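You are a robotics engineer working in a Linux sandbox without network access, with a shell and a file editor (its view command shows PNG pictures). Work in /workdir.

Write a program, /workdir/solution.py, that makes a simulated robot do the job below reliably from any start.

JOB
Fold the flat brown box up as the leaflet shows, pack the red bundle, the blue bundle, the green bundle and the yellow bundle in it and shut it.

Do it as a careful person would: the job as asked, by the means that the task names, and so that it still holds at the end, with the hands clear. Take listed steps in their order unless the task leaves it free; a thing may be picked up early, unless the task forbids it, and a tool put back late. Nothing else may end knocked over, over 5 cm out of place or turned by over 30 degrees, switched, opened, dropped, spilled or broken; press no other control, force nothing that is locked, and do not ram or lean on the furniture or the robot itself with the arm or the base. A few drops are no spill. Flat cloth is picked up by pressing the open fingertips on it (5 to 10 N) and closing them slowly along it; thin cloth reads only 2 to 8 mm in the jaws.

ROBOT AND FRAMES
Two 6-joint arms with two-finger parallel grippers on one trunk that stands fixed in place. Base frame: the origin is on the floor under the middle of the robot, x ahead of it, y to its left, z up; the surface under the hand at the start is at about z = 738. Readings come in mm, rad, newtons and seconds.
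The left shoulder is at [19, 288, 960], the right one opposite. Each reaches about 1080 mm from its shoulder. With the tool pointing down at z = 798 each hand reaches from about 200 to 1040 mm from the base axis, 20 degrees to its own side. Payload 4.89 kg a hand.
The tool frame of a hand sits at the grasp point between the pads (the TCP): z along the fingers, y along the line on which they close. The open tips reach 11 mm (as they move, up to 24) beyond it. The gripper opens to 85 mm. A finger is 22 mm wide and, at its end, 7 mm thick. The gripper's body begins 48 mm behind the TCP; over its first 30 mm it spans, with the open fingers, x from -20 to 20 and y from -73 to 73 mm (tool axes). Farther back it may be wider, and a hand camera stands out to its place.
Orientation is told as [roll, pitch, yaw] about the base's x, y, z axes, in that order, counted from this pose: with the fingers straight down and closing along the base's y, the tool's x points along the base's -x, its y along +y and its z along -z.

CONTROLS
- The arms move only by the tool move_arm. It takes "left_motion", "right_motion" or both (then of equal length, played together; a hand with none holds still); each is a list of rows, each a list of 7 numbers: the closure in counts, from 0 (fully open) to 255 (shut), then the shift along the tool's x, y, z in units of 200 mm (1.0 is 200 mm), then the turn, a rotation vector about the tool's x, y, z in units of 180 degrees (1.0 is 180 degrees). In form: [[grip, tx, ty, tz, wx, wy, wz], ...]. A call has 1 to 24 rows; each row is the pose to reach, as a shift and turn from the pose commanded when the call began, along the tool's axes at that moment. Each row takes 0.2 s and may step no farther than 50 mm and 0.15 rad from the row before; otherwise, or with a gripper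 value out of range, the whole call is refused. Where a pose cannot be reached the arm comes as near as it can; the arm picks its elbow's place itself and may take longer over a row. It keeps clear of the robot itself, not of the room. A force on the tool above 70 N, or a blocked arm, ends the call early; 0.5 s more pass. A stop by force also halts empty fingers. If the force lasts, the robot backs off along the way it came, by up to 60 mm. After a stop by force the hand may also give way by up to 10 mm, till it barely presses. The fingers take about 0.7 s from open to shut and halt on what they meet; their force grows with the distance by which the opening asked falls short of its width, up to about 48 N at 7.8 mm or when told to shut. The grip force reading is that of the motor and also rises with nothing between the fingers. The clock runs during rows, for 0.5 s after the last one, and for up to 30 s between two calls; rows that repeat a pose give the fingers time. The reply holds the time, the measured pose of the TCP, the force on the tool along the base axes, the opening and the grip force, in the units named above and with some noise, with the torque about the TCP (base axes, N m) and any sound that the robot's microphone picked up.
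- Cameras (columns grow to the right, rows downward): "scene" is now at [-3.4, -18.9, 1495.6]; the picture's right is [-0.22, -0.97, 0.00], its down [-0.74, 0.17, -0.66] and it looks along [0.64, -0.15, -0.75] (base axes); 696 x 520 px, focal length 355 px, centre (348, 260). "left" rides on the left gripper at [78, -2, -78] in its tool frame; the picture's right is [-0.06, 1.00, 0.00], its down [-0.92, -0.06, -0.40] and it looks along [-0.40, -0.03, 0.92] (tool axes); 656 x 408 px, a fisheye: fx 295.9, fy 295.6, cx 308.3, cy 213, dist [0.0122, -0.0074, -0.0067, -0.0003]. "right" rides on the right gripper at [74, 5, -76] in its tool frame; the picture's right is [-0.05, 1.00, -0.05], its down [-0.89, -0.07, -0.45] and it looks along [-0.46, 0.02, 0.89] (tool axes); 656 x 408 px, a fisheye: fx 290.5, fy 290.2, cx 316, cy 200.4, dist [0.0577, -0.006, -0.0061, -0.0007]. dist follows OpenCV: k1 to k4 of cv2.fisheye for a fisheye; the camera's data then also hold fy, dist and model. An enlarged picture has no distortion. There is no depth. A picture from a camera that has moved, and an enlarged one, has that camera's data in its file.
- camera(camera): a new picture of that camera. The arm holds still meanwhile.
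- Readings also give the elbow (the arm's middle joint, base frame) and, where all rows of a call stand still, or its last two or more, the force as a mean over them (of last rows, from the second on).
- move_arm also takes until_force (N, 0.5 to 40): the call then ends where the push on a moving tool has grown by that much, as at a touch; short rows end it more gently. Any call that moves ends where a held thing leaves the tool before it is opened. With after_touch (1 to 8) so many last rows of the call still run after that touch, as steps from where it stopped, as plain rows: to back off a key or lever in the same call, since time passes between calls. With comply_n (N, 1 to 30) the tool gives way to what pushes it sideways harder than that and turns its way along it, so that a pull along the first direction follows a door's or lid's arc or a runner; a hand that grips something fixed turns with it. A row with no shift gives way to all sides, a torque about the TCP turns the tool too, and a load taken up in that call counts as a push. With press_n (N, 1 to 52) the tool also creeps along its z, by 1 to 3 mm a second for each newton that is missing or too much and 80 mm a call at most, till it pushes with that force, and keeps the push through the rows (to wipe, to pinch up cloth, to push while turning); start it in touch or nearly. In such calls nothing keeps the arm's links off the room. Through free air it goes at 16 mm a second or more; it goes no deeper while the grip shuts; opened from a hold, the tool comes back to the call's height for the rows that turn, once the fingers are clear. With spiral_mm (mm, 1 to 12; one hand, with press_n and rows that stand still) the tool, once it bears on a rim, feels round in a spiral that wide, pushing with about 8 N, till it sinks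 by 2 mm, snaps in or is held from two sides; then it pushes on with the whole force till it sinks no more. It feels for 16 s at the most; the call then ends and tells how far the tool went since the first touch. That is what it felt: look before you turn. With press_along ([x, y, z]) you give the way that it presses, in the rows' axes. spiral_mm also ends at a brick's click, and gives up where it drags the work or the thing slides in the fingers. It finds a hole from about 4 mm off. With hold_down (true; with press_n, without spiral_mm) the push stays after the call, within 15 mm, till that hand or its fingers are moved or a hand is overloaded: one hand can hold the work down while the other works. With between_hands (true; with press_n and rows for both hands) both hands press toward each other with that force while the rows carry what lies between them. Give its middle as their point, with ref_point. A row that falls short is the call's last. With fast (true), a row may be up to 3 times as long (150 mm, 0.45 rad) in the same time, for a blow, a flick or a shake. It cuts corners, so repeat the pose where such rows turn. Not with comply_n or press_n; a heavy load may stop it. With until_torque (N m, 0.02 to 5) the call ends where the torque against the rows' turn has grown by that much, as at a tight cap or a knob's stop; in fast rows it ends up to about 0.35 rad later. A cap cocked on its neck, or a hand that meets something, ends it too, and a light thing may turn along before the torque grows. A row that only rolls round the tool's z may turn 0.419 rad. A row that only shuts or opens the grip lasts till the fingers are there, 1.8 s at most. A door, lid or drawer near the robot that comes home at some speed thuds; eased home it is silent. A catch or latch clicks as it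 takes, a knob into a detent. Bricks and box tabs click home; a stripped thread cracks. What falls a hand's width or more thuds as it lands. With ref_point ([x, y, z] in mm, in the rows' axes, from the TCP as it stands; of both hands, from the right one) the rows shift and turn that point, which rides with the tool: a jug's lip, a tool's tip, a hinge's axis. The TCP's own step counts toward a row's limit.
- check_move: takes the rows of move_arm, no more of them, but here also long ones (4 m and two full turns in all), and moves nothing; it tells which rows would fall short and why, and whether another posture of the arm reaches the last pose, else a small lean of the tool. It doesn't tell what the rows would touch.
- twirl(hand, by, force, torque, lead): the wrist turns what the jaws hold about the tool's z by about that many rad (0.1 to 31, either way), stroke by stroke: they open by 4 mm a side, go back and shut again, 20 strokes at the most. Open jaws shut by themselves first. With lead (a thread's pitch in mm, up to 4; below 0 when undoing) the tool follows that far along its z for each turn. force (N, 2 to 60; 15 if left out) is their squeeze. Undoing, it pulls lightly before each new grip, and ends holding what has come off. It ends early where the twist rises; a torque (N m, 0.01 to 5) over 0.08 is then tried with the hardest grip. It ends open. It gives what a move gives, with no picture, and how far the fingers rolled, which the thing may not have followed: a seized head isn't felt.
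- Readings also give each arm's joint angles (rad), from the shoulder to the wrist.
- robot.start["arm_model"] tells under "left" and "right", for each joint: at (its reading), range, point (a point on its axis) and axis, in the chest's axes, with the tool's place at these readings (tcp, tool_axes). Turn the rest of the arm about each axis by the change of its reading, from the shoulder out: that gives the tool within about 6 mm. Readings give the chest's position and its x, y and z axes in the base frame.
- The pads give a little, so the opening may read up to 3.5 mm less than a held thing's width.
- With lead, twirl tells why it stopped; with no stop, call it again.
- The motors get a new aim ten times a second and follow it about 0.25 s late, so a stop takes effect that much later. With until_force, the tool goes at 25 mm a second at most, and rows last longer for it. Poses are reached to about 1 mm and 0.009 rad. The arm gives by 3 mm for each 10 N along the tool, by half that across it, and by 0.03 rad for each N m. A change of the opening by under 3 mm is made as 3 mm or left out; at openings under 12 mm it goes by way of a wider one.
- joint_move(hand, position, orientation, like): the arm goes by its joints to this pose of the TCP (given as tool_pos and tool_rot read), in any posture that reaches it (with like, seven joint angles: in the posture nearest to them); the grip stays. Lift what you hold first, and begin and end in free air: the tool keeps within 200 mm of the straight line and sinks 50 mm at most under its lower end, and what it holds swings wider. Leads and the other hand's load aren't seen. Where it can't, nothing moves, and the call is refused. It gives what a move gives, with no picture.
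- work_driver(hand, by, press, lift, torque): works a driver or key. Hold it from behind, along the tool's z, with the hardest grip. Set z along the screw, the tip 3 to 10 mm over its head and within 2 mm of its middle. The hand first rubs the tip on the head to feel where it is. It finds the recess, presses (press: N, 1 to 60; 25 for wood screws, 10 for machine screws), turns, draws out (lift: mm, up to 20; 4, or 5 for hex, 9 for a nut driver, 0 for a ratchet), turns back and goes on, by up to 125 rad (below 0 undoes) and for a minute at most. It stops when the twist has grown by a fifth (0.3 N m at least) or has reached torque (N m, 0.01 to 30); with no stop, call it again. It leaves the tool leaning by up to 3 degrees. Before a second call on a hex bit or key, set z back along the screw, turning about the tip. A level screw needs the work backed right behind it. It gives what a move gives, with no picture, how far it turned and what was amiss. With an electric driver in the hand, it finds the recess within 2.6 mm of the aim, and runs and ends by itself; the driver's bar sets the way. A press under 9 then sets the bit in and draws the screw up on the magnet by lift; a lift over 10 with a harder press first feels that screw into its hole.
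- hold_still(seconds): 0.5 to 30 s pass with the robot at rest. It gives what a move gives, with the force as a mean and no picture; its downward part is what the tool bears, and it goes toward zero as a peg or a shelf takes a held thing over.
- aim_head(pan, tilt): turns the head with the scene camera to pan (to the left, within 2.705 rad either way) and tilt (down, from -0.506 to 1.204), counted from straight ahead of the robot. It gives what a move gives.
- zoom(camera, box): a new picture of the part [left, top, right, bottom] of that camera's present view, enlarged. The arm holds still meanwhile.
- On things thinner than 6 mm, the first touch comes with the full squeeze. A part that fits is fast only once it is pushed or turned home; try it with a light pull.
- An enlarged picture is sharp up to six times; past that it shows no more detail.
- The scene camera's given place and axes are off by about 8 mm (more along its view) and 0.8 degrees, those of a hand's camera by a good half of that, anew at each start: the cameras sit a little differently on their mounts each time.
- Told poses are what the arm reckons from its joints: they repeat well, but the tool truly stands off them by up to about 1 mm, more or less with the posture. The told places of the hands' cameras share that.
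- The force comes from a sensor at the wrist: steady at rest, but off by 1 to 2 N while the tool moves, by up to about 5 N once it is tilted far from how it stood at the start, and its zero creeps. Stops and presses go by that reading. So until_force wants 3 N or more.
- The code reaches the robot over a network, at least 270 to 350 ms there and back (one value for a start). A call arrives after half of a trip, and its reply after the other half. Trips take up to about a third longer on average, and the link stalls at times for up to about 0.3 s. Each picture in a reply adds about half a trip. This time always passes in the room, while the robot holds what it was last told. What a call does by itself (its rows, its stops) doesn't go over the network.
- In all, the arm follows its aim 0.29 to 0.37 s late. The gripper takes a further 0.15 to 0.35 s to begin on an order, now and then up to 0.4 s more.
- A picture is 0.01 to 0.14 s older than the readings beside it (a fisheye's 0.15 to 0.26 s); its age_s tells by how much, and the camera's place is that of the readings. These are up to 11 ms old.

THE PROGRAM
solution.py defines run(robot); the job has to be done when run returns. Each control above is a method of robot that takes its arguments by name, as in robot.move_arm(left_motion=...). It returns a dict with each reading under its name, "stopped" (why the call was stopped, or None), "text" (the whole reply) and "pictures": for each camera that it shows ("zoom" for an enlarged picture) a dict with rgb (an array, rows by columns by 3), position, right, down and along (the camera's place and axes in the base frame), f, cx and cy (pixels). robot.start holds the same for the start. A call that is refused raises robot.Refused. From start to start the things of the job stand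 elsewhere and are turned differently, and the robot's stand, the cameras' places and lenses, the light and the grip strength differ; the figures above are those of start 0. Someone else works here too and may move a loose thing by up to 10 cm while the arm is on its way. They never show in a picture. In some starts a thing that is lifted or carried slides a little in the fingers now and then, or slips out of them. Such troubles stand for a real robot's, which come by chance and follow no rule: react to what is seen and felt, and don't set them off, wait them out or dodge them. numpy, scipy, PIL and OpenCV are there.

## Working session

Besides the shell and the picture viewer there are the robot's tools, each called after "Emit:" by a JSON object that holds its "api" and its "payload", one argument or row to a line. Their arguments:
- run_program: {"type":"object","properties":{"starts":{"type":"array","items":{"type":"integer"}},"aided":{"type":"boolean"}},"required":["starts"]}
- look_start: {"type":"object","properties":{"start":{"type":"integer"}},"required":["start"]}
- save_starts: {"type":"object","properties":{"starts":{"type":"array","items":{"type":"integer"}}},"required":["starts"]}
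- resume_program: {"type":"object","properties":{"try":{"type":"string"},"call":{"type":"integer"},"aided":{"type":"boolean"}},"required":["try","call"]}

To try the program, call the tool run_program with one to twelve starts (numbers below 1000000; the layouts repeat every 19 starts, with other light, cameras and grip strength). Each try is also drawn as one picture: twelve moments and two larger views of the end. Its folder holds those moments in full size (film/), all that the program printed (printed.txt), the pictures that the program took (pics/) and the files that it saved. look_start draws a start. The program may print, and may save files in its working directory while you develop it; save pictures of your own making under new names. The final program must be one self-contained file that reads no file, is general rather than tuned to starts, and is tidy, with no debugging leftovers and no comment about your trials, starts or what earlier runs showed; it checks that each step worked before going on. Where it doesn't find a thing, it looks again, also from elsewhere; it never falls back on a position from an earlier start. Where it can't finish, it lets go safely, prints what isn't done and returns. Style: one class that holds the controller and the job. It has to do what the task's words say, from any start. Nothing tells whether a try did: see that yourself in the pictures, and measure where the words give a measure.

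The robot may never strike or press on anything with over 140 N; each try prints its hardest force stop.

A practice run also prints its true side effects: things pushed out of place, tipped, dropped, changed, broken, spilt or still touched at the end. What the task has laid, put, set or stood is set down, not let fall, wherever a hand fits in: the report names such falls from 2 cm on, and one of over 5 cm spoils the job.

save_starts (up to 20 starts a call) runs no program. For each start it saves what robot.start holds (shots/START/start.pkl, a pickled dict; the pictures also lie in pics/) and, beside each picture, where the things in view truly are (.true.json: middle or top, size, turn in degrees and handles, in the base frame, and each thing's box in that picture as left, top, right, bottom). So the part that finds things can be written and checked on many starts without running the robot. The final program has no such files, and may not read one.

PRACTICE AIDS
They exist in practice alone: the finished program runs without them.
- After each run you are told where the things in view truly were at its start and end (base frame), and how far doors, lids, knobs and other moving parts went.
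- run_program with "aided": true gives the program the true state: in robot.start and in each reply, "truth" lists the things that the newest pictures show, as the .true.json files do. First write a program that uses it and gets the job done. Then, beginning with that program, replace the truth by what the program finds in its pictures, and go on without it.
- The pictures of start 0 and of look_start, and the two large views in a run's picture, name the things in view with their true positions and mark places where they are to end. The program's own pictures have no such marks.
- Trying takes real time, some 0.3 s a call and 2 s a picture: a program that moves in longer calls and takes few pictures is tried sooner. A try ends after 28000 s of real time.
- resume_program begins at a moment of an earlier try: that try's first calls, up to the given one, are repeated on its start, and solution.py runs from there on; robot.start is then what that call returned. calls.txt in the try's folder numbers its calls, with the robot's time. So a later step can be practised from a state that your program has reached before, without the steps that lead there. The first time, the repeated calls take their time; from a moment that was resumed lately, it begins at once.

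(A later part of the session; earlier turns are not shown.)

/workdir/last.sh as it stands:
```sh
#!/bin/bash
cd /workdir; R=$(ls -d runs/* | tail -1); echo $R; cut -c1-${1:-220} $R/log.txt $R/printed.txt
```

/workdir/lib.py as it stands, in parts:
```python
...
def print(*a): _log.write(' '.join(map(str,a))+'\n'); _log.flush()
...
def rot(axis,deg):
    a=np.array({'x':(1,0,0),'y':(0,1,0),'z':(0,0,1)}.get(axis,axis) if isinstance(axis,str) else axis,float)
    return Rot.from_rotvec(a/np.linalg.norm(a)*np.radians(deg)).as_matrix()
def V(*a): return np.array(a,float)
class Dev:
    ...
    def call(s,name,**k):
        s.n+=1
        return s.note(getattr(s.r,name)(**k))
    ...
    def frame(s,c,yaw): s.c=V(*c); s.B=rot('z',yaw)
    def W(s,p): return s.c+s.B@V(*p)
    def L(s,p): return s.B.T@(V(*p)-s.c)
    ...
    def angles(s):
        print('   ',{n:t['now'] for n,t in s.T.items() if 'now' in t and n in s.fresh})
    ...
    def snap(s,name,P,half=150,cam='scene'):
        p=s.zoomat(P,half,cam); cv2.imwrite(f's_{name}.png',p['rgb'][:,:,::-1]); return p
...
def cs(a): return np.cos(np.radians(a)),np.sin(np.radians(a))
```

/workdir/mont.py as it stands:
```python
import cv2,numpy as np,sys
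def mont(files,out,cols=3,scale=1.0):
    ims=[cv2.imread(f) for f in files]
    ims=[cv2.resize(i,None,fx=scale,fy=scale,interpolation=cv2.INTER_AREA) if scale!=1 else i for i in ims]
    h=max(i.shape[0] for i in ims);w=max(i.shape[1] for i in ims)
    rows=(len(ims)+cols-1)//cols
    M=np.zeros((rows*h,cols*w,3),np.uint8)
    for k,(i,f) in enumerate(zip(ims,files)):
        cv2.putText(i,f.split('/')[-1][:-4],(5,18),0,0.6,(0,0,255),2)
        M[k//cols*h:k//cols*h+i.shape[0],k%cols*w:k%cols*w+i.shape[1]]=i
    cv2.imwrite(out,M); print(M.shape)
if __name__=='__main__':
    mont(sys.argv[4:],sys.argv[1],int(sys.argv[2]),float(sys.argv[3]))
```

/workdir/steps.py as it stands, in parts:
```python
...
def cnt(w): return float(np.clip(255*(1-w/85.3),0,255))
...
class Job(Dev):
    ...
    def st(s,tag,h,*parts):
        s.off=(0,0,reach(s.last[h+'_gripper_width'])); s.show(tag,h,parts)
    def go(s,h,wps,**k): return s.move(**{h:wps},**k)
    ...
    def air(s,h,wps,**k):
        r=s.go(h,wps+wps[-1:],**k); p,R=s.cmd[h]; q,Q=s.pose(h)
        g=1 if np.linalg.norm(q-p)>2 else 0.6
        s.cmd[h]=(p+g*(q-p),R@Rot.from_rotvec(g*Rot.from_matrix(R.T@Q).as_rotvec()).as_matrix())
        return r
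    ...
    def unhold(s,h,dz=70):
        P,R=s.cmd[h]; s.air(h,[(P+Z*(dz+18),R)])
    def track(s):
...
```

View /workdir/tmp/m.png

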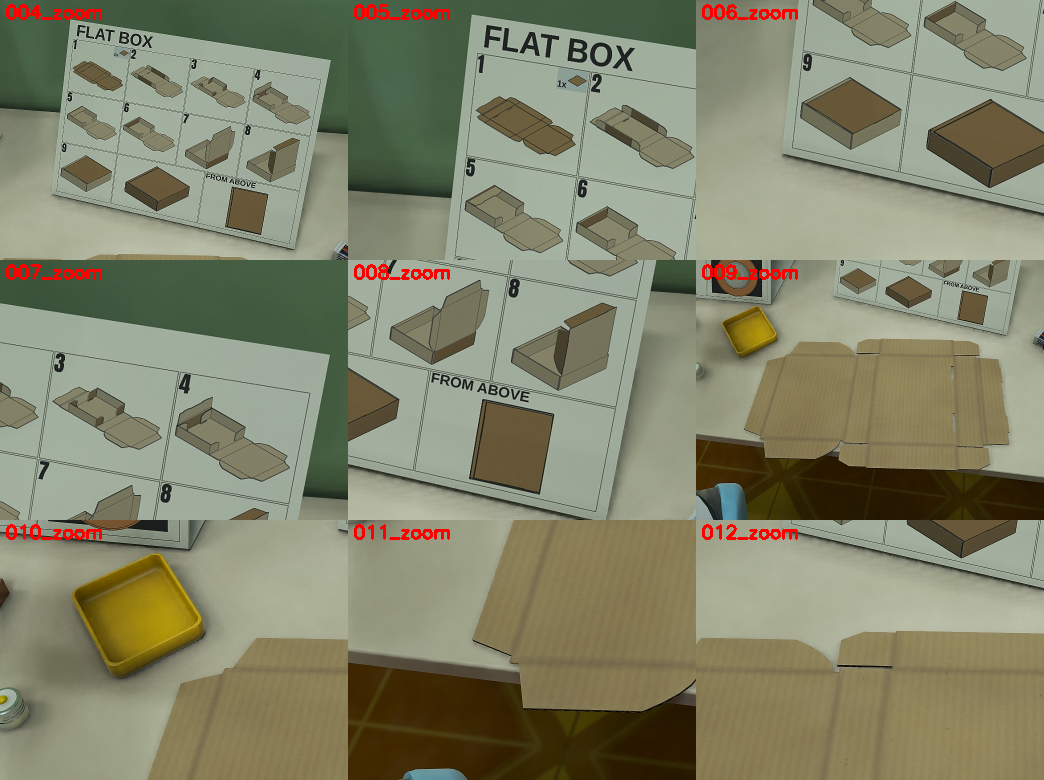

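```bash
cd /workdir && cat > exp/e15.py <<'EOF'
def run(robot):
    s=Job(robot); s.frame([484.5,111.3,738],7.6)
    N=('back wall','lid','lid flap','left lid wing','right lid wing','right back ear')
    h='left'; H=V(0,81.5,1.5)
    def pt(a,w,up=0): return s.P(H+rot('x',a)@(V(-91,225,16+up)-H),90,w,rot('x',a-50))
    s.air(h,[s.P((-40,280,110),90,30),pt(0,30,60),pt(0,30)])
    s.go(h,[pt(0,0)]*3); s.st('pinch',h,*N)
    s.go(h,[pt(a,0) for a in range(6,49,6)]); s.st('48',h,*N)
    s.go(h,[pt(a,0) for a in range(54,91,6)]); s.st('90',h,*N)
    s.snap('a',s.W((0,50,100)),220)
    s.call('hold_still',seconds=6); s.st('90',h,*N); print(s.last['left_ft_torque'])
    s.go(h,[pt(a,0) for a in range(84,53,-6)]+[pt(54,30)]*4+[pt(54,30,50)]); s.st('rel',h,*N)
    s.go(h,[s.P((-60,170,260),90,30),s.P((0,300,260),90,40,rot('x',-40))])
    h='right'; s.unhold(h,100); s.track(); s.angles()
    s.call('aim_head',pan=-0.2,tilt=0.9)
    for n,x in zip(('red','green','yellow'),(63,21,-63)):
        t=s.T[n+' bundle']; c=s.L(t['centre']); yaw=t['yaw']-7.6-90; yaw=(yaw+180)%180-180
        s.air(h,[s.P((0,-60,130),-90,60),s.P((*c[:2],130),yaw,60),s.P((*c[:2],6),yaw,60)])
        P,R=s.cmd[h];g=cnt(20); s.go(h,[(P+Z*4,R,g)]*3); s.st('grip',h)
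        q=lambda p,yaw: (*s.P(p,yaw,26)[:2],g)
        s.go(h,[q((*c[:2],110),yaw),q((x,0,110),-90),q((x,0,14),-90)]); s.st('weigh',h)
        s.go(h,[q((x,0,2),-90)],step=2,until_force=3); s.st('set',h)
        P,R=s.cmd[h]; s.go(h,[(P,R,cnt(33))]*3+[(P+Z*100,R)])
        print(n,s.L(s.T[n+' bundle']['centre']),s.T[n+' bundle']['yaw'])
    s.air(h,[s.P((0,-150,130),-90,40,rot('x',45))])
    s.call('aim_head',pan=0.15,tilt=0.95)
    del s.sc; s.snap('b',s.W((0,50,50)),180); s.track()
    s.angles()
EOF
cat lib.py steps.py exp/e15.py > solution.py
```

```text
(no output)
```

Emit:
{"api": "resume_program", "payload": {
  "try": "030_start0",
  "call": 119,
  "aided": true
}}

```text
start 0: the program crashed; ended at 378 s after 21 calls; force stops 0; side effects: none; picture: runs/034_start0/film.png
truly, at the start (base frame, mm): flat brown box middle [481.0, 111.0, 740.0], turned 9.0 degrees; red bundle middle [639.0, -168.0, 751.0], turned -31.0 degrees; flat brown box inside top [481.0, 112.0, 741.0], turned 9.0 degrees; blue bundle middle [487.0, -483.0, 751.0], turned 57.0 degrees; green bundle middle [707.0, -208.0, 751.0], turned 173.0 degrees; yellow bundle middle [696.0, -357.0, 751.0], turned 179.0 degrees; flat brown box right side middle [598.0, 129.0, 740.0], turned to 0.0 degrees (shut 90.0, open 0.0); leaflet middle [783.0, 136.0, 871.0], turned -97.0 degrees; flat brown box right front ear middle [613.0, 25.0, 740.0], turned to -0.0 degrees (shut 90.0, open 0.0); flat brown box right back ear middle [582.0, 230.0, 740.0], turned to 0.0 degrees (shut 90.0, open 0.0); flat brown box front wall middle [497.0, 9.0, 740.0], turned to -0.0 degrees (shut 90.0, open 0.0); flat brown box back wall middle [465.0, 213.0, 740.0], turned to -0.0 degrees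 (shut 90.0, open 0.0); flat brown box wall top middle [500.0, -16.0, 740.0], turned to -0.0 degrees (shut 90.0, open 0.0); flat brown box inner wall middle [504.0, -40.0, 740.0], turned to 0.0 degrees (shut 90.0, open 0.0); flat brown box right lid wing middle [557.0, 329.0, 740.0], turned to 0.0 degrees (shut 90.0, open 0.0); flat brown box left side middle [364.0, 93.0, 740.0], turned to 0.0 degrees (shut 90.0, open 0.0)
truly, at the end (base frame, mm): flat brown box middle [485.0, 111.0, 740.0], turned 7.0 degrees; red bundle middle [550.0, 120.0, 754.0], turned 8.0 degrees; flat brown box inside top [485.0, 113.0, 741.0], turned 7.0 degrees; blue bundle middle [487.0, -483.0, 751.0], turned 57.0 degrees; green bundle middle [506.0, 113.0, 754.0], turned -173.0 degrees; flat brown box wall top middle [495.0, 33.0, 783.0], turned to 86.6 degrees (shut 90.0, open 0.0); flat brown box right side middle [581.0, 123.0, 761.0], turned to 89.2 degrees (shut 90.0, open 0.0); flat brown box inner wall middle [495.0, 37.0, 762.0], turned to 92.4 degrees (shut 90.0, open 0.0); flat brown box front wall middle [496.0, 30.0, 761.0], turned to 89.3 degrees (shut 90.0, open 0.0); flat brown box right front ear middle [564.0, 42.0, 762.0], turned to 89.5 degrees (shut 90.0, open 0.0); flat brown box right back ear middle [547.0, 200.0, 762.0], turned to 84.9 degrees (shut 90.0, open 0.0); flat brown box back wall middle [473.0, 208.0, 754.0], turned to 40.8 degrees (shut 90.0, open 0.0); flat brown box left side middle [389.0, 99.0, 761.0], turned to 89.3 degrees (shut 90.0, open 0.0); flat brown box left front ear middle [426.0, 24.0, 762.0], turned to 89.5 degrees (shut 90.0, open 0.0); flat brown box left back ear middle [403.0, 182.0, 762.0], turned to 84.9 degrees (shut 90.0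, open 0.0); flat brown box lid flap middle [458.0, 326.0, 879.0], turned to 99.6 degrees (shut 90.0, open 0.0)
truly, parts that move: flat brown box right side turns from 90 (shut) to 0 (open) degrees: 0 at the start, 0 to 90.4 on the way, 89.2 at the end; flat brown box right front ear turns from 90 (shut) to 0 (open) degrees: -0 at the start, -0 to 89.5 on the way, 89.5 at the end; flat brown box right back ear turns from 90 (shut) to 0 (open) degrees: 0 at the start, 0 to 89.4 on the way, 84.9 at the end; flat brown box front wall turns from 90 (shut) to 0 (open) degrees: -0 at the start, -0 to 89.3 on the way, 89.3 at the end; flat brown box back wall turns from 90 (shut) to 0 (open) degrees: -0 at the start, -0.1 to 87.7 on the way, 40.8 at the end; flat brown box wall top turns from 90 (shut) to 0 (open) degrees: -0 at the start, -0 to 86.6 on the way, 86.6 at the end; flat brown box inner wall turns from 90 (shut) to 0 (open) degrees: 0 at the start, 0 to 92.4 on the way, 92.4 at the end; flat brown box right lid wing turns from 90 (shut) to 0 (open) degrees: 0 at the start, 0 to 101.6 on the way, 101.5 at the end
Traceback (most recent call last):
  File "solution.py", line 202, in run
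    t=s.T[n+' bundle']; c=s.L(t['centre']); yaw=t['yaw']-7.6-90; yaw=(yaw+180)%180-180
      ~~~^^^^^^^^^^^^^
KeyError: 'yellow bundle'
```

```bash
cd /workdir && ./last.sh; R=$(ls -d runs/* | tail -1); python3 mont.py tmp/m.png 2 0.8 $R/s_*.png; tail -2 $R/calls.txt | cut -c1-150
```

```text
runs/034_start0
[2] pinch t=323.1 l [-91.1 225.4  15.9] F[-3.3 -1.5  3.8] w3.2 bw=0.2 l=-0.2 lf=99.6 llw=90.4 rlw=101.5 rbe=81.6 box[ 0.5 -0.4  2. ] 8.0 t0
[3] 48 t=325.7 l [-91.3 168.2 116.9] F[-2.5  4.9 -0.8] w2.9 bw=43.8 l=4.9 lf=99.6 llw=90.5 rlw=101.5 rbe=85.3 box[ 0.5 -0.4  2. ] 8.0 t0
[4] 90 t=328.1 l [-91.3  67.8 145.2] F[-2.9  4.6 -0.9] w2.9 bw=87.2 l=3.5 lf=99.6 llw=90.1 rlw=101.5 rbe=89.3 box[ 0.5 -0.4  2. ] 7.0 t0
[7] 90 t=336.2 l [-91.   67.7 145.3] F[-0.4  3.8  1.3] w2.9 bw=87.7 l=2.8 lf=99.6 llw=90.1 rlw=101.5? rbe=89.4 box[ 0.5 -0.4  2. ] 7.0 t0
[0.23, 0.22, 0.04]
[8] rel t=340.2 l [-91.  113.9 154.8] F[ 0.4  0.2 -0.3] w29.9 bw=40.9 l=2.8? lf=99.6 llw=90.2 rlw=101.5? rbe=84.9 box[ 0.5 -0.4  2. ] 7.0 t0
   !! short right [ -1.3   2.1 -21.2]
   track [485.2 111.  738. ] 7.23 5
    {'inner wall': 92.4, 'lid flap': 99.6, 'wall top': 86.6, 'front wall': 89.3, 'right side': 89.2, 'left side': 89.3, 'left front ear': 89.5, 'back wall': 40.8, 'right back ear': 84.9, 'left back ear': 84.9, 'lid': 0.1
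[13] grip t=354.4 r [ 116.9 -296.7    5.6] F[ 0.2 -0.  -0.4] w27.4 box[-0.2  0.   2. ] 7.0 t0
[14] weigh t=358.1 r [62.4  0.5 13.5] F[-0.1 -0.6  0.4] w27.4 box[-0.2  0.   2. ] 7.0 t0
[15] set t=359.9 r [62.5  0.1  8.6] F[0.1 0.4 0.8] w27.4 box[-0.2  0.   2. ] 7.0 t0
red [62.4  1.1 16. ] 7.0
[18] grip t=369.2 r [ 180.1 -344.1    6.3] F[-0.1 -0.6 -0.5] w27.4 box[-0.2  0.   2. ] 7.0 t0
[19] weigh t=373.4 r [21.   0.1 14. ] F[ 0.3 -0.   0.3] w27.4 box[-0.2  0.   2. ] 7.0 t0
[20] set t=375.2 r [21.3  0.2  9.7] F[0.  0.1 1. ] w27.4 box[-0.2  0.   2. ] 7.0 t0
green [20.9 -0.6 16. ] -173.0
Traceback (most recent call last):
  File "solution.py", line 202, in run
    t=s.T[n+' bundle']; c=s.L(t['centre']); yaw=t['yaw']-7.6-90; yaw=(yaw+180)%180-180
      ~~~^^^^^^^^^^^^^
KeyError: 'yellow bundle'
(416, 1114, 3)
139 375.2 s move_arm
140 377.8 s move_arm
```

View /workdir/tmp/m.png

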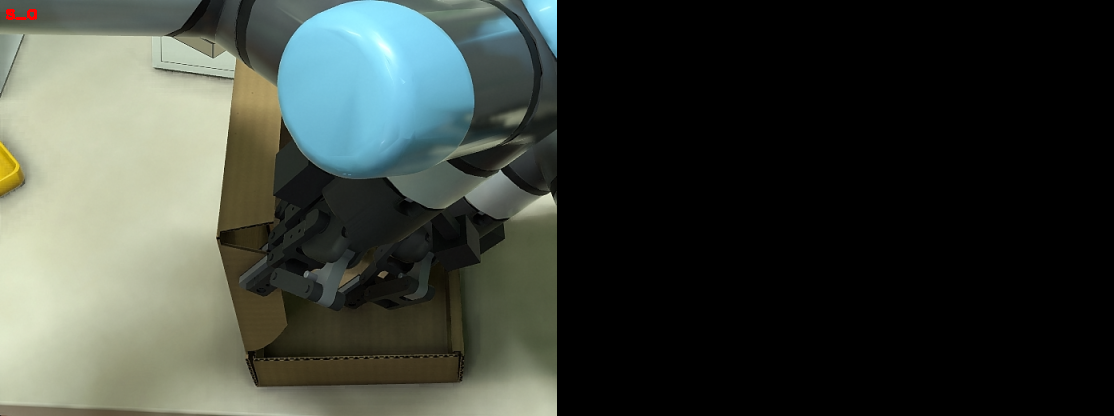

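```bash
cd /workdir
cat >> lib.py <<'EOF'
def run(robot):
    import traceback
    try: main(robot)
    except Exception: print(traceback.format_exc()[-600:])
EOF
cat > exp/e16.py <<'EOF'
def main(robot):
    s=Job(robot); s.frame([485.2,111,738],7.23)
    N=('back wall','lid','lid flap','left lid wing','right lid wing')
    s.call('aim_head',pan=0.15,tilt=0.95)
    h='right';k=dict(yaw=-90,w=40,lean=rot('x',50))
    s.air(h,[s.P((0,-100,110),-90,40),s.P((0,-84,80),**k),s.P((0,-84,58),**k)])
    s.go(h,[s.P((0,-84,40),**k)],step=3,until_force=4); s.st('touch',h)
    P,R=s.cmd[h]; s.go(h,[(P-Z*4,R)]); s.st('hold',h)
    h='left'; H=V(0,81.5,1.5); u=lambda a: V(0,*cs(a)); L=rot('x',-55)
    def pt(b,l,r=122,off=13): return s.P(H+43.2*u(b)+r*u(b+l)+off*u(b+l-90),90,40,L,11*Z)
    s.air(h,[pt(33,0,200),pt(33,0)])
    s.go(h,[pt(b,0) for b in range(40,91,10)],step=20); s.st('bw',h,*N)
    for a in (20,40,60):
        s.go(h,[pt(90,a-10),pt(90,a)],step=12); s.st('lid',h,*N); s.st('   ','right')
    s.snap('a',s.W((0,0,50)),160)
    s.go('right',[s.P((0,-90,62),**k),s.P((0,-105,50),**k),s.P((0,-93,30),**k)]); s.st('off','right',*N)
    for a in (70,76,82,88):
        s.go(h,[pt(90,a)],step=5); s.st('lid',h,*N)
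    s.snap('b',s.W((0,0,50)),160)
    s.go(h,[pt(90,90,off=6)]*2,step=3); s.st('press',h,*N)
    s.go(h,[pt(90,90,off=60)]*2,step=10); s.st('up',h,*N)
    s.snap('c',s.W((0,0,50)),160)
    s.angles()
EOF
cat lib.py steps.py exp/e16.py > solution.py
cat > res.sh <<'EOF'
#!/bin/bash
cd /workdir; ./last.sh ${1:-220}; R=$(ls -d runs/* | tail -1); python3 mont.py tmp/m.png ${2:-3} ${3:-0.6} $R/s_*.png; tail -1 $R/calls.txt | cut -c1-150
EOF
chmod +x res.sh
```

```text
(no output)
```

Emit:
{"api": "resume_program", "payload": {
  "try": "034_start0",
  "call": 140,
  "aided": true
}}

```text
start 0: the program ran to its end; ended at 413 s after 20 calls; force stops 0; side effects: flat box front is still touched; flat box lid is still touched; picture: runs/035_start0/film.png
truly, at the start (base frame, mm): flat brown box middle [481.0, 111.0, 740.0], turned 9.0 degrees; red bundle middle [639.0, -168.0, 751.0], turned -31.0 degrees; flat brown box inside top [481.0, 112.0, 741.0], turned 9.0 degrees; blue bundle middle [487.0, -483.0, 751.0], turned 57.0 degrees; green bundle middle [707.0, -208.0, 751.0], turned 173.0 degrees; yellow bundle middle [696.0, -357.0, 751.0], turned 179.0 degrees; flat brown box right side middle [598.0, 129.0, 740.0], turned to 0.0 degrees (shut 90.0, open 0.0); leaflet middle [783.0, 136.0, 871.0], turned -97.0 degrees; flat brown box right front ear middle [613.0, 25.0, 740.0], turned to -0.0 degrees (shut 90.0, open 0.0); flat brown box right back ear middle [582.0, 230.0, 740.0], turned to 0.0 degrees (shut 90.0, open 0.0); flat brown box front wall middle [497.0, 9.0, 740.0], turned to -0.0 degrees (shut 90.0, open 0.0); flat brown box back wall middle [465.0, 213.0, 740.0], turned to -0.0 degrees (shut 90.0, open 0.0); flat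 brown box wall top middle [500.0, -16.0, 740.0], turned to -0.0 degrees (shut 90.0, open 0.0); flat brown box inner wall middle [504.0, -40.0, 740.0], turned to 0.0 degrees (shut 90.0, open 0.0); flat brown box right lid wing middle [557.0, 329.0, 740.0], turned to 0.0 degrees (shut 90.0, open 0.0); flat brown box left side middle [364.0, 93.0, 740.0], turned to 0.0 degrees (shut 90.0, open 0.0)
truly, at the end (base frame, mm): flat brown box middle [486.0, 108.0, 740.0], turned 7.0 degrees; red bundle middle [550.0, 117.0, 754.0], turned 8.0 degrees; flat brown box inside top [485.0, 110.0, 741.0], turned 7.0 degrees; blue bundle middle [487.0, -483.0, 751.0], turned 57.0 degrees; green bundle middle [507.0, 110.0, 754.0], turned -173.0 degrees; yellow bundle middle [696.0, -357.0, 751.0], turned 179.0 degrees; flat brown box wall top middle [495.0, 31.0, 783.0], turned to 86.6 degrees (shut 90.0, open 0.0); flat brown box front wall middle [496.0, 27.0, 761.0], turned to 89.3 degrees (shut 90.0, open 0.0); flat brown box inner wall middle [495.0, 34.0, 762.0], turned to 92.4 degrees (shut 90.0, open 0.0); flat brown box lid flap middle [493.0, 47.0, 816.0], turned to 99.9 degrees (shut 90.0, open 0.0); flat brown box lid middle [484.0, 121.0, 808.0], turned to 75.9 degrees (shut 90.0, open 0.0); flat brown box left front ear middle [426.0, 22.0, 762.0], turned to 89.5 degrees (shut 90.0, open 0.0); flat brown box right lid wing middle [573.0, 125.0, 794.0], turned to 101.4 degrees (shut 90.0, open 0.0); flat brown box left lid wing middle [394.0, 102.0, 793.0], turned to 90.2 degrees (shut 90.0, open 0.0); flat brown box right side middle [582.0, 121.0, 761.0], turned to 89.4 degrees (shut 90.0, open 0.0); flat brown box left side middle [390.0, 96.0, 761.0], turned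 to 89.4 degrees (shut 90.0, open 0.0)
truly, parts that move: flat brown box right side turns from 90 (shut) to 0 (open) degrees: 0 at the start, 0 to 90.4 on the way, 89.4 at the end; flat brown box right front ear turns from 90 (shut) to 0 (open) degrees: -0 at the start, -0 to -0 on the way, -0 at the end; flat brown box right back ear turns from 90 (shut) to 0 (open) degrees: 0 at the start, 0 to 89.4 on the way, 84.9 at the end; flat brown box front wall turns from 90 (shut) to 0 (open) degrees: -0 at the start, -0 to 89.6 on the way, 89.3 at the end; flat brown box back wall turns from 90 (shut) to 0 (open) degrees: -0 at the start, -0 to 90.6 on the way, 90.6 at the end; flat brown box wall top turns from 90 (shut) to 0 (open) degrees: -0 at the start, -0 to 86.6 on the way, 86.6 at the end; flat brown box inner wall turns from 90 (shut) to 0 (open) degrees: 0 at the start, 0 to 92.4 on the way, 92.4 at the end; flat brown box right lid wing turns from 90 (shut) to 0 (open) degrees: 0 at the start, 0 to 101.5 on the way, 101.4 at the end
```

```bash
cd /workdir && ./res.sh 320
```

```text
runs/035_start0
[3] touch t=385.0 r [ -0.4 -83.8  43.9] F[ 0.1  0.2 -1.5] w40.0 box[-0.2  0.   2. ] 7.0 t0
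[4] hold t=386.1 r [ -0.2 -84.6  42.9] F[-0.9 -2.2  5.2] w40.0 box[-0.2  0.   2. ] 7.0 t0
[6] bw t=392.8 l [ -0.4  86.2 160.4] F[-0.7  0.1  0.6] w40.0 bw=87.0 l=6.1 lf=99.6 llw=90.2 rlw=101.5 box[0.1 2.  2. ] 7.0 t0
[7] lid t=394.5 l [ -0.2  43.3 157.7] F[-0.3  0.7  1.3] w40.0 bw=90.6 l=19.6 lf=99.6 llw=90.2 rlw=101.5 box[0.2 3.  4. ] 7.0 t2
[7]     t=394.5 r [ -0.5 -84.5  41.1] F[-0.3 -1.8  1.7] w40.0 box[0.2 3.  4. ] 7.0 t2
[8] lid t=396.3 l [ -0.4   4.8 140.6] F[-0.6  1.   1.8] w40.0 bw=90.6 l=39.4 lf=99.6 llw=90.2 rlw=101.5 box[0.3 4.  6. ] 7.0 t3
[8]     t=396.3 r [ -0.5 -84.5  41.1] F[-0.4 -2.   1.6] w40.0 box[0.3 4.  6. ] 7.0 t3
[9] lid t=398.0 l [ -0.2 -25.9 110.7] F[-0.5 -0.3  2.1] w40.0 bw=90.6 l=61.2 lf=99.6 llw=90.2 rlw=101.4 box[0.2 3.  2. ] 7.0 t0
[9]     t=398.0 r [ -0.6 -84.1  40.6] F[-0.7 -0.8  0.7] w40.0 box[0.2 3.  2. ] 7.0 t0
[12] off t=400.7 r [  0.  -93.2  30.8] F[ 0.3  0.3 -0.6] w40.0 bw=90.6 l=60.8 lf=99.6 llw=90.2 rlw=101.4 box[-0.1  1.   2. ] 7.0 t0
[13] lid t=402.7 l [  0.4 -37.3  92.5] F[-0.6 -0.5  3.1] w40.0 bw=90.6 l=70.6 lf=99.6 llw=90.2 rlw=101.4 box[ 0.5 -2.1  2. ] 7.0 t0
[14] lid t=404.3 l [  0.3 -42.3  80.6] F[-0.9 -0.8  2.1] w40.0 bw=90.6? l=76.8 lf=99.6 llw=90.2 rlw=101.4 box[ 0.4 -3.1  2. ] 7.0 t0
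[15] lid t=405.9 l [  0.4 -46.   69. ] F[-0.  -0.8  2.5] w40.0 bw=90.6? l=82.7 lf=99.6 llw=90.2 rlw=101.4 box[ 0.4 -3.1  2. ] 7.0 t0
[16] lid t=407.5 l [  0.6 -48.6  56.1] F[-0.3 -0.4  3.2] w40.0 bw=90.6? l=89.0 lf=99.6 llw=90.2 rlw=101.4 box[ 0.4 -3.1  2. ] 7.0 t0
[18] press t=410.0 l [  0.5 -48.3  48.9] F[-2.1  1.9 16. ] w40.0 bw=90.6? l=92.1 lf=99.8 llw=90.2 rlw=101.4 box[ 0.4 -3.1  2. ] 7.0 t0
[19] up t=412.4 l [  0.6 -48.7  98.8] F[ 0.1 -0.8  1.3] w40.0 bw=90.6? l=75.8 lf=99.9 llw=90.2 rlw=101.4 box[ 0.4 -3.1  2. ] 7.0 t0
    {'wall top': 86.6, 'right side': 89.4, 'inner wall': 92.4, 'front wall': 89.3, 'left side': 89.4, 'left front ear': 89.5, 'lid flap': 99.9, 'right lid wing': 101.4, 'lid': 75.9, 'left lid wing': 90.2}
(312, 1254, 3)
160 412.8 s zoom
```

View /workdir/tmp/m.png

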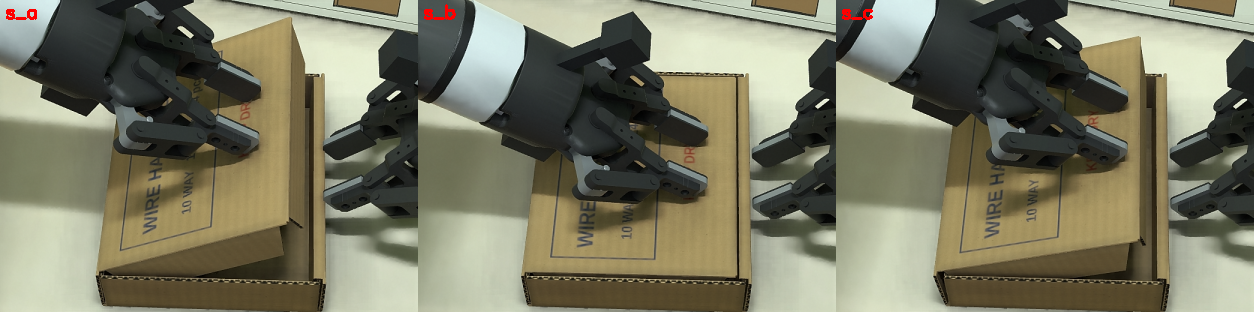

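```bash
cd /workdir
cat > exp/e17.py <<'EOF'
def main(robot):
    s=Job(robot); s.frame([486,108,738],7.23)
    N=('back wall','lid','lid flap','left lid wing','right lid wing')
    s.call('aim_head',pan=0.15,tilt=0.95)
    h='left'; H=V(0,81.5,1.5); u=lambda a: V(0,*cs(a)); L=rot('x',-55)
    def pt(b,l,r=122,off=13): return s.P(H+43.2*u(b)+r*u(b+l)+off*u(b+l-90),90,40,L,11*Z)
    s.go(h,[pt(90,70),pt(90,60)],step=10); s.st('60',h,*N)
    k=dict(yaw=0,w=0,lean=rot('x',62))
    for tgt in (80,55):
        R=rot('x',0)
        s.air('right',[s.P((0,-110,70),-90,0,rot('x',55)),s.P((0,-110,70),**k),s.P((0,-80,62),**k)])
        s.go(h,[pt(90,52)],step=10); s.st('52',h,*N)
        s.snap('a%d'%tgt,s.W((0,0,50)),160)
        break
    s.go(h,[pt(90,40),pt(90,20),pt(85,0),pt(60,0)],step=10); s.st('free',h,*N)
    s.snap('b',s.W((0,0,50)),200)
    print(s.T['lid flap'])
EOF
cat lib.py steps.py exp/e17.py > solution.py
```

```text
(no output)
```

Emit:
{"api": "resume_program", "payload": {
  "try": "035_start0",
  "call": 160,
  "aided": true
}}

```text
start 0: the program ran to its end; ended at 429 s after 8 calls; force stops 0; side effects: none; picture: runs/036_start0/film.png
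truly, at the start (base frame, mm): flat brown box middle [481.0, 111.0, 740.0], turned 9.0 degrees; red bundle middle [639.0, -168.0, 751.0], turned -31.0 degrees; flat brown box inside top [481.0, 112.0, 741.0], turned 9.0 degrees; blue bundle middle [487.0, -483.0, 751.0], turned 57.0 degrees; green bundle middle [707.0, -208.0, 751.0], turned 173.0 degrees; yellow bundle middle [696.0, -357.0, 751.0], turned 179.0 degrees; flat brown box right side middle [598.0, 129.0, 740.0], turned to 0.0 degrees (shut 90.0, open 0.0); leaflet middle [783.0, 136.0, 871.0], turned -97.0 degrees; flat brown box right front ear middle [613.0, 25.0, 740.0], turned to -0.0 degrees (shut 90.0, open 0.0); flat brown box right back ear middle [582.0, 230.0, 740.0], turned to 0.0 degrees (shut 90.0, open 0.0); flat brown box front wall middle [497.0, 9.0, 740.0], turned to -0.0 degrees (shut 90.0, open 0.0); flat brown box back wall middle [465.0, 213.0, 740.0], turned to -0.0 degrees (shut 90.0, open 0.0); flat brown box wall top middle [500.0, -16.0, 740.0], turned to -0.0 degrees (shut 90.0, open 0.0); flat brown box inner wall middle [504.0, -40.0, 740.0], turned to 0.0 degrees (shut 90.0, open 0.0); flat brown box right lid wing middle [557.0, 329.0, 740.0], turned to 0.0 degrees (shut 90.0, open 0.0); flat brown box left side middle [364.0, 93.0, 740.0], turned to 0.0 degrees (shut 90.0, open 0.0)
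truly, at the end (base frame, mm): flat brown box middle [486.0, 109.0, 740.0], turned 7.0 degrees; red bundle middle [550.0, 117.0, 754.0], turned 8.0 degrees; flat brown box inside top [485.0, 110.0, 741.0], turned 7.0 degrees; blue bundle middle [487.0, -483.0, 751.0], turned 57.0 degrees; green bundle middle [507.0, 110.0, 754.0], turned -173.0 degrees; yellow bundle middle [696.0, -357.0, 751.0], turned 179.0 degrees; flat brown box wall top middle [495.0, 31.0, 783.0], turned to 86.6 degrees (shut 90.0, open 0.0); flat brown box front wall middle [496.0, 27.0, 761.0], turned to 89.3 degrees (shut 90.0, open 0.0); flat brown box inner wall middle [495.0, 34.0, 762.0], turned to 92.4 degrees (shut 90.0, open 0.0); flat brown box lid middle [475.0, 194.0, 848.0], turned to 53.4 degrees (shut 90.0, open 0.0); flat brown box lid flap middle [479.0, 158.0, 913.0], turned to 99.9 degrees (shut 90.0, open 0.0); flat brown box right side middle [582.0, 121.0, 761.0], turned to 89.4 degrees (shut 90.0, open 0.0); flat brown box left side middle [390.0, 96.0, 761.0], turned to 89.4 degrees (shut 90.0, open 0.0); flat brown box right lid wing middle [565.0, 189.0, 846.0], turned to 101.3 degrees (shut 90.0, open 0.0); flat brown box left lid wing middle [386.0, 166.0, 846.0], turned to 90.2 degrees (shut 90.0, open 0.0); flat brown box back wall middle [474.0, 203.0, 757.0], turned to 52.7 degrees (shut 90.0, open 0.0)
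truly, parts that move: flat brown box right side turns from 90 (shut) to 0 (open) degrees: 0 at the start, 0 to 89.4 on the way, 89.4 at the end; flat brown box right front ear turns from 90 (shut) to 0 (open) degrees: -0 at the start, -0 to -0 on the way, -0 at the end; flat brown box right back ear turns from 90 (shut) to 0 (open) degrees: 0 at the start, 0 to 90.1 on the way, 89.1 at the end; flat brown box front wall turns from 90 (shut) to 0 (open) degrees: -0 at the start, -0 to 89.6 on the way, 89.3 at the end; flat brown box back wall turns from 90 (shut) to 0 (open) degrees: -0 at the start, -0 to 90.6 on the way, 52.7 at the end; flat brown box wall top turns from 90 (shut) to 0 (open) degrees: -0 at the start, -0 to 86.6 on the way, 86.6 at the end; flat brown box inner wall turns from 90 (shut) to 0 (open) degrees: 0 at the start, 0 to 92.4 on the way, 92.4 at the end; flat brown box right lid wing turns from 90 (shut) to 0 (open) degrees: 0 at the start, 0 to 101.5 on the way, 101.3 at the end
```

```bash
cd /workdir && ./res.sh 520
```

```text
runs/036_start0
[2] 60 t=416.3 l [ -0.8 -26.6 110. ] F[-0.4 -1.8  1.2] w40.0 bw=83.4 l=69.5 lf=99.9 llw=90.2 rlw=101.3 box[0.1 1.  2. ] 7.0 t0
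[4] 52 t=421.8 l [ -1.1 -15.6 123.2] F[-0.3 -1.2  1.3] w40.0 bw=81.0 l=64.2 lf=99.9 llw=90.2 rlw=101.3 box[0.1 1.  2. ] 7.0 t0
[7] free t=428.3 l [ -1.4 166.  131. ] F[-0.8 -2.   2. ] w40.0 bw=81.0? l=53.4 lf=99.9 llw=90.2 rlw=101.3 box[0.1 1.  2. ] 7.0 t0
{'name': 'flat brown box lid flap', 'centre': [479.0, 158.0, 913.0], 'handles': [[481.0, 149.0, 909.0]], 'moves': 'turns', 'axis': [0.99, 0.12, 0.0], 'pivot': [478.0, 173.0, 921.0], 'now': 99.9, 'shut_open': [90.0, 0.0]}
(312, 1254, 3)
168 428.6 s zoom
```

View /workdir/tmp/m.png

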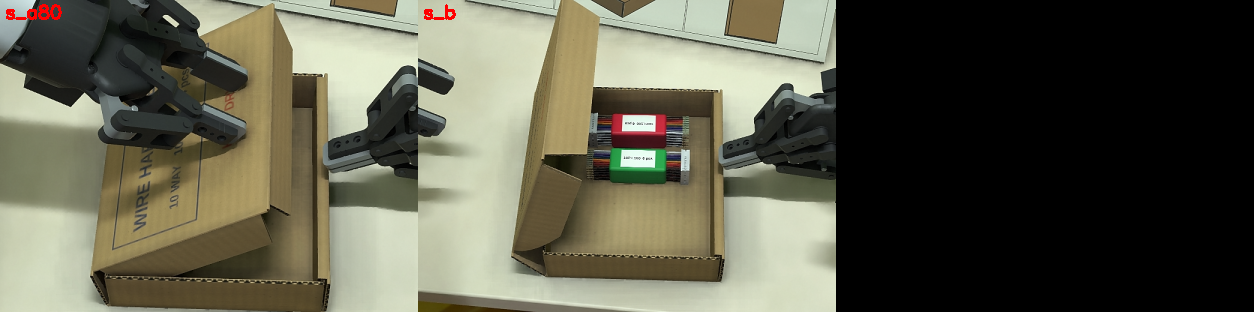

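```bash
cd /workdir && cat > exp/e18.py <<'EOF'
def main(robot):
    s=Job(robot); s.frame([484.5,111.3,738],7.6)
    N=('back wall','lid','lid flap','left lid wing','right lid wing')
    h='left'; H=V(0,81.5,1.5)
    s.air(h,[s.P((0,277.4,70),0,30),s.P((0,277.4,12),0,30)]); s.go(h,[s.P((0,278,12),0,0,rot('x',-4))]*14); s.st('flap',h,*N)
    s.go(h,[s.P((0,277.4,12),0,30)]*4+[s.P((0,277.4,80),0,30)]); s.st('flap',h,*N)
    def pt(a,w,up=0): return s.P(H+rot('x',a)@(V(-91,225,16+up)-H),90,w,rot('x',a-50))
    s.air(h,[s.P((-40,280,110),90,30),pt(0,30,60),pt(0,30)])
    s.go(h,[pt(0,0)]*3); s.st('pinch',h,*N)
    s.go(h,[pt(a,0) for a in range(6,91,6)]); s.st('90',h,*N)
    s.call('hold_still',seconds=4)
    s.go(h,[pt(a,0) for a in range(84,53,-6)]+[pt(54,30)]*4+[pt(54,30,50)]); s.st('rel',h,*N)
    s.go(h,[s.P((-60,170,260),90,30),s.P((0,300,260),90,40,rot('x',-40))])
    h='right'; s.unhold(h,100); s.track()
    k=dict(yaw=-90,w=40,lean=rot('x',50))
    s.air(h,[s.P((0,-82,80),**k),s.P((0,-82,58),**k)])
    s.go(h,[s.P((0,-82,38),**k)],step=5); s.st('touch',h)
    h='left'; H=V(0,81.5,1.5); u=lambda a: V(0,*cs(a)); L=rot('x',-55)
    def pt(b,l,r=122,off=13): return s.P(H+43.2*u(b)+r*u(b+l)+off*u(b+l-90),90,40,L,11*Z)
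    s.air(h,[pt(33,0,200),pt(33,0)])
    s.go(h,[pt(b,0) for b in range(40,91,10)]+[pt(90,a) for a in range(10,61,10)],step=25); s.st('60',h,*N)
    s.go('right',[s.P((0,-90,62),**k),s.P((0,-105,50),**k),s.P((0,-91,30),**k)]); s.st('off','right',*N)
    s.go(h,[pt(90,a) for a in (70,76,82,88)],step=8); s.st('lid',h,*N)
    s.go(h,[pt(90,90,off=6)]*5,step=3); s.st('press',h,*N)
    s.go(h,[pt(90,90,off=60)]*2,step=10); s.st('up',h,*N)
    s.snap('c',s.W((0,0,50)),160)
EOF
cat lib.py steps.py exp/e18.py > solution.py
```

```text
(no output)
```

Emit:
{"api": "resume_program", "payload": {
  "try": "030_start0",
  "call": 119,
  "aided": true
}}

```text
start 0: the program ran to its end; ended at 366 s after 16 calls; force stops 1, the hardest at 79 N; side effects: flat box front is still touched; flat box lid is still touched; picture: runs/037_start0/film.png
truly, at the start (base frame, mm): flat brown box middle [481.0, 111.0, 740.0], turned 9.0 degrees; red bundle middle [639.0, -168.0, 751.0], turned -31.0 degrees; flat brown box inside top [481.0, 112.0, 741.0], turned 9.0 degrees; blue bundle middle [487.0, -483.0, 751.0], turned 57.0 degrees; green bundle middle [707.0, -208.0, 751.0], turned 173.0 degrees; yellow bundle middle [696.0, -357.0, 751.0], turned 179.0 degrees; flat brown box right side middle [598.0, 129.0, 740.0], turned to 0.0 degrees (shut 90.0, open 0.0); leaflet middle [783.0, 136.0, 871.0], turned -97.0 degrees; flat brown box right front ear middle [613.0, 25.0, 740.0], turned to -0.0 degrees (shut 90.0, open 0.0); flat brown box right back ear middle [582.0, 230.0, 740.0], turned to 0.0 degrees (shut 90.0, open 0.0); flat brown box front wall middle [497.0, 9.0, 740.0], turned to -0.0 degrees (shut 90.0, open 0.0); flat brown box back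 wall middle [465.0, 213.0, 740.0], turned to -0.0 degrees (shut 90.0, open 0.0); flat brown box wall top middle [500.0, -16.0, 740.0], turned to -0.0 degrees (shut 90.0, open 0.0); flat brown box inner wall middle [504.0, -40.0, 740.0], turned to 0.0 degrees (shut 90.0, open 0.0); flat brown box right lid wing middle [557.0, 329.0, 740.0], turned to 0.0 degrees (shut 90.0, open 0.0); flat brown box left side middle [364.0, 93.0, 740.0], turned to 0.0 degrees (shut 90.0, open 0.0)
truly, at the end (base frame, mm): flat brown box middle [488.0, 111.0, 740.0], turned 7.0 degrees; red bundle middle [639.0, -168.0, 751.0], turned -31.0 degrees; flat brown box inside top [488.0, 113.0, 741.0], turned 7.0 degrees; blue bundle middle [487.0, -483.0, 751.0], turned 57.0 degrees; green bundle middle [707.0, -208.0, 751.0], turned 173.0 degrees; yellow bundle middle [696.0, -357.0, 751.0], turned 179.0 degrees; flat brown box wall top middle [499.0, 33.0, 783.0], turned to 95.0 degrees (shut 90.0, open 0.0); flat brown box front wall middle [499.0, 30.0, 761.0], turned to 89.3 degrees (shut 90.0, open 0.0); flat brown box lid flap middle [498.0, 38.0, 801.0], turned to 85.8 degrees (shut 90.0, open 0.0); flat brown box inner wall middle [498.0, 37.0, 761.0], turned to 84.0 degrees (shut 90.0, open 0.0); flat brown box lid middle [488.0, 117.0, 800.0], turned to 76.3 degrees (shut 90.0, open 0.0); flat brown box left front ear middle [430.0, 24.0, 761.0], turned to 89.6 degrees (shut 90.0, open 0.0); flat brown box right lid wing middle [576.0, 122.0, 785.0], turned to 101.4 degrees (shut 90.0, open 0.0); flat brown box left lid wing middle [397.0, 99.0, 785.0], turned to 90.5 degrees (shut 90.0, open 0.0); flat brown box left side middle [393.0, 98.0, 761.0], turned to 89.7 degrees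 (shut 90.0, open 0.0); flat brown box right side middle [584.0, 123.0, 761.0], turned to 89.7 degrees (shut 90.0, open 0.0)
truly, parts that move: flat brown box right side turns from 90 (shut) to 0 (open) degrees: 0 at the start, 0 to 90.4 on the way, 89.7 at the end; flat brown box right front ear turns from 90 (shut) to 0 (open) degrees: -0 at the start, -0 to -0 on the way, -0 at the end; flat brown box right back ear turns from 90 (shut) to 0 (open) degrees: 0 at the start, 0 to 89.4 on the way, 84.7 at the end; flat brown box front wall turns from 90 (shut) to 0 (open) degrees: -0 at the start, -0 to 90.6 on the way, 89.3 at the end; flat brown box back wall turns from 90 (shut) to 0 (open) degrees: -0 at the start, -0 to 90.6 on the way, 90.6 at the end; flat brown box wall top turns from 90 (shut) to 0 (open) degrees: -0 at the start, -0 to 95 on the way, 95 at the end; flat brown box inner wall turns from 90 (shut) to 0 (open) degrees: 0 at the start, 0 to 92.4 on the way, 84 at the end; flat brown box right lid wing turns from 90 (shut) to 0 (open) degrees: 0 at the start, 0 to 101.5 on the way, 101.4 at the end
```

```bash
cd /workdir && ./res.sh 220
```

```text
runs/037_start0
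[2] flap t=321.9 l [ -0.3 278.5  11.9] F[-0.5 -0.4 -0.1] w2.9 bw=0.2 l=-0.3 lf=86.3 box[ 0.5 -0.4  2. ] 8.0 t0
[3] flap t=324.1 l [  0.1 277.7  80.3] F[ 0.6 -0.1 -1. ] w29.9 bw=0.3 l=-0.3 lf=88.0 box[ 0.5 -0.4  2. ] 8.0 t0
[5] pinch t=331.0 l [-91.2 225.4  15.7] F[-2.4 -1.9  2.1] w3.2 bw=0.3 l=-0.2 lf=88.0 llw=90.3 box[ 0.5 -0.4  2. ] 8.0 t0
[6] 90 t=335.0 l [-91.4  67.9 145.4] F[-0.4  4.1  0. ] w2.9 bw=87.0 l=4.1 lf=88.0 llw=90.1 box[ 0.5 -0.4  2. ] 8.0 t0
[8] rel t=343.9 l [-90.8 113.4 154.5] F[ 0.5  1.3 -0.5] w29.9 bw=39.5 l=3.3? lf=88.0 llw=90.5 box[ 0.5 -0.4  2. ] 7.0 t0
   !! short right [ -1.4   2.1 -21.4]
   track [485.4 111.2 738. ] 7.43 5
[12] touch t=353.2 r [  0.7 -82.8  42.2] F[-1.5 -3.6 10.2] w40.3 box[-0.3  0.8  2. ] 8.0 t0
[14] 60 t=360.7 l [ -0.8 -27.4 110.2] F[-0.7 -0.1  2.8] w40.0 bw=90.6 l=65.5 lf=88.0 llw=90.5 rlw=101.4 box[ 0.3 12.9 20. ] 7.0 t13
[15] off t=362.3 r [ -0.4 -90.7  30.6] F[-1.  -0.1 -0.2] w40.0 bw=90.6 l=62.2 lf=88.0 llw=90.5 rlw=101.4 box[0.4 5.8 2. ] 7.0 t0
   >> 16 stopped in row 9 (left hand): the force on the tool passed its limit at 79 N (the readings | 
t(90,a) for a in (70,76,82,88)],step=8); s.st('lid',h,*N)
    ~~~~^^^^^^^^^^^^^^^^^^^^^^^^^^^^^^^^^^^^^^^^^^^^
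  File "solution.py", line 123, in go
    def go(s,h,wps,**k): return s.move(**{h:wps},**k)
                                ~~~~~~^^^^^^^^^^^^^^^
  File "solution.py", line 66, in move
    assert 'until_force' in opt or 'until_torque' in opt, r['stopped']
           ^^^^^^^^^^^^^^^^^^^^^^^^^^^^^^^^^^^^^^^^^^^^^
AssertionError: stopped in row 9 (left hand): the force on the tool passed its limit at 79 N (the readings are from after the stop); the commanded pose is now the measured one

135 365.5 s move_arm[ WARN:0@0.006] global loadsave.cpp:275 findDecoder imread_('runs/037_start0/s_*.png'): can't open/read file: check file path/integrity
Traceback (most recent call last):
  File "/workdir/mont.py", line 13, in <module>
    mont(sys.argv[4:],sys.argv[1],int(sys.argv[2]),float(sys.argv[3]))
    ~~~~^^^^^^^^^^^^^^^^^^^^^^^^^^^^^^^^^^^^^^^^^^^^^^^^^^^^^^^^^^^^^^
  File "/workdir/mont.py", line 4, in mont
    ims=[cv2.resize(i,None,fx=scale,fy=scale,interpolation=cv2.INTER_AREA) if scale!=1 else i for i in ims]
         ~~~~~~~~~~^^^^^^^^^^^^^^^^^^^^^^^^^^^^^^^^^^^^^^^^^^^^^^^^^^^^^^^
cv2.error: OpenCV(4.12.0) /io/opencv/modules/imgproc/src/resize.cpp:4208: error: (-215:Assertion failed) !ssize.empty() in function 'resize'
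```

```bash
cd /workdir && cat > exp/e19.py <<'EOF'
def main(robot):
    s=Job(robot); s.frame([488,111,738],7.3)
    N=('back wall','lid','lid flap','left lid wing','right lid wing')
    k=dict(yaw=-90,w=40,lean=rot('x',50))
    h='left'; H=V(0,81.5,1.5); u=lambda a: V(0,*cs(a)); L=rot('x',-55)
    def pt(b,l,r=122,off=13): return s.P(H+43.2*u(b)+r*u(b+l)+off*u(b+l-90),90,40,L,11*Z)
    s.go(h,[pt(90,72)]*2); s.st('72',h,*N); s.track()
    s.air('right',[s.P((0,-100,40),**k),s.P((0,-90,59),**k)]); s.go('right',[s.P((0,-74,58),**k)],step=5); s.st('guide','right',*N)
    s.go(h,[pt(90,a) for a in (76,80)],step=4,until_force=15); s.st('80',h,*N)
    s.go('right',[s.P((0,-90,59),**k),s.P((0,-100,40),**k),s.P((0,-91,30),**k)]); s.st('off','right',*N)
    s.go(h,[pt(90,a) for a in (84,88)],step=4,until_force=15); s.st('lid',h,*N)
    s.go(h,[pt(90,90,off=6)]*5,step=3); s.st('press',h,*N)
    s.go(h,[pt(90,90,off=60)]*2,step=10); s.st('up',h,*N)
    s.snap('c',s.W((0,0,50)),160)
EOF
cat lib.py steps.py exp/e19.py > solution.py; sed -i 's/python3 mont.py tmp\/m.png/ls $R\/s_*.png >\/dev\/null 2>\&1 \&\& python3 mont.py tmp\/m.png/' res.sh
```

```text
(no output)
```

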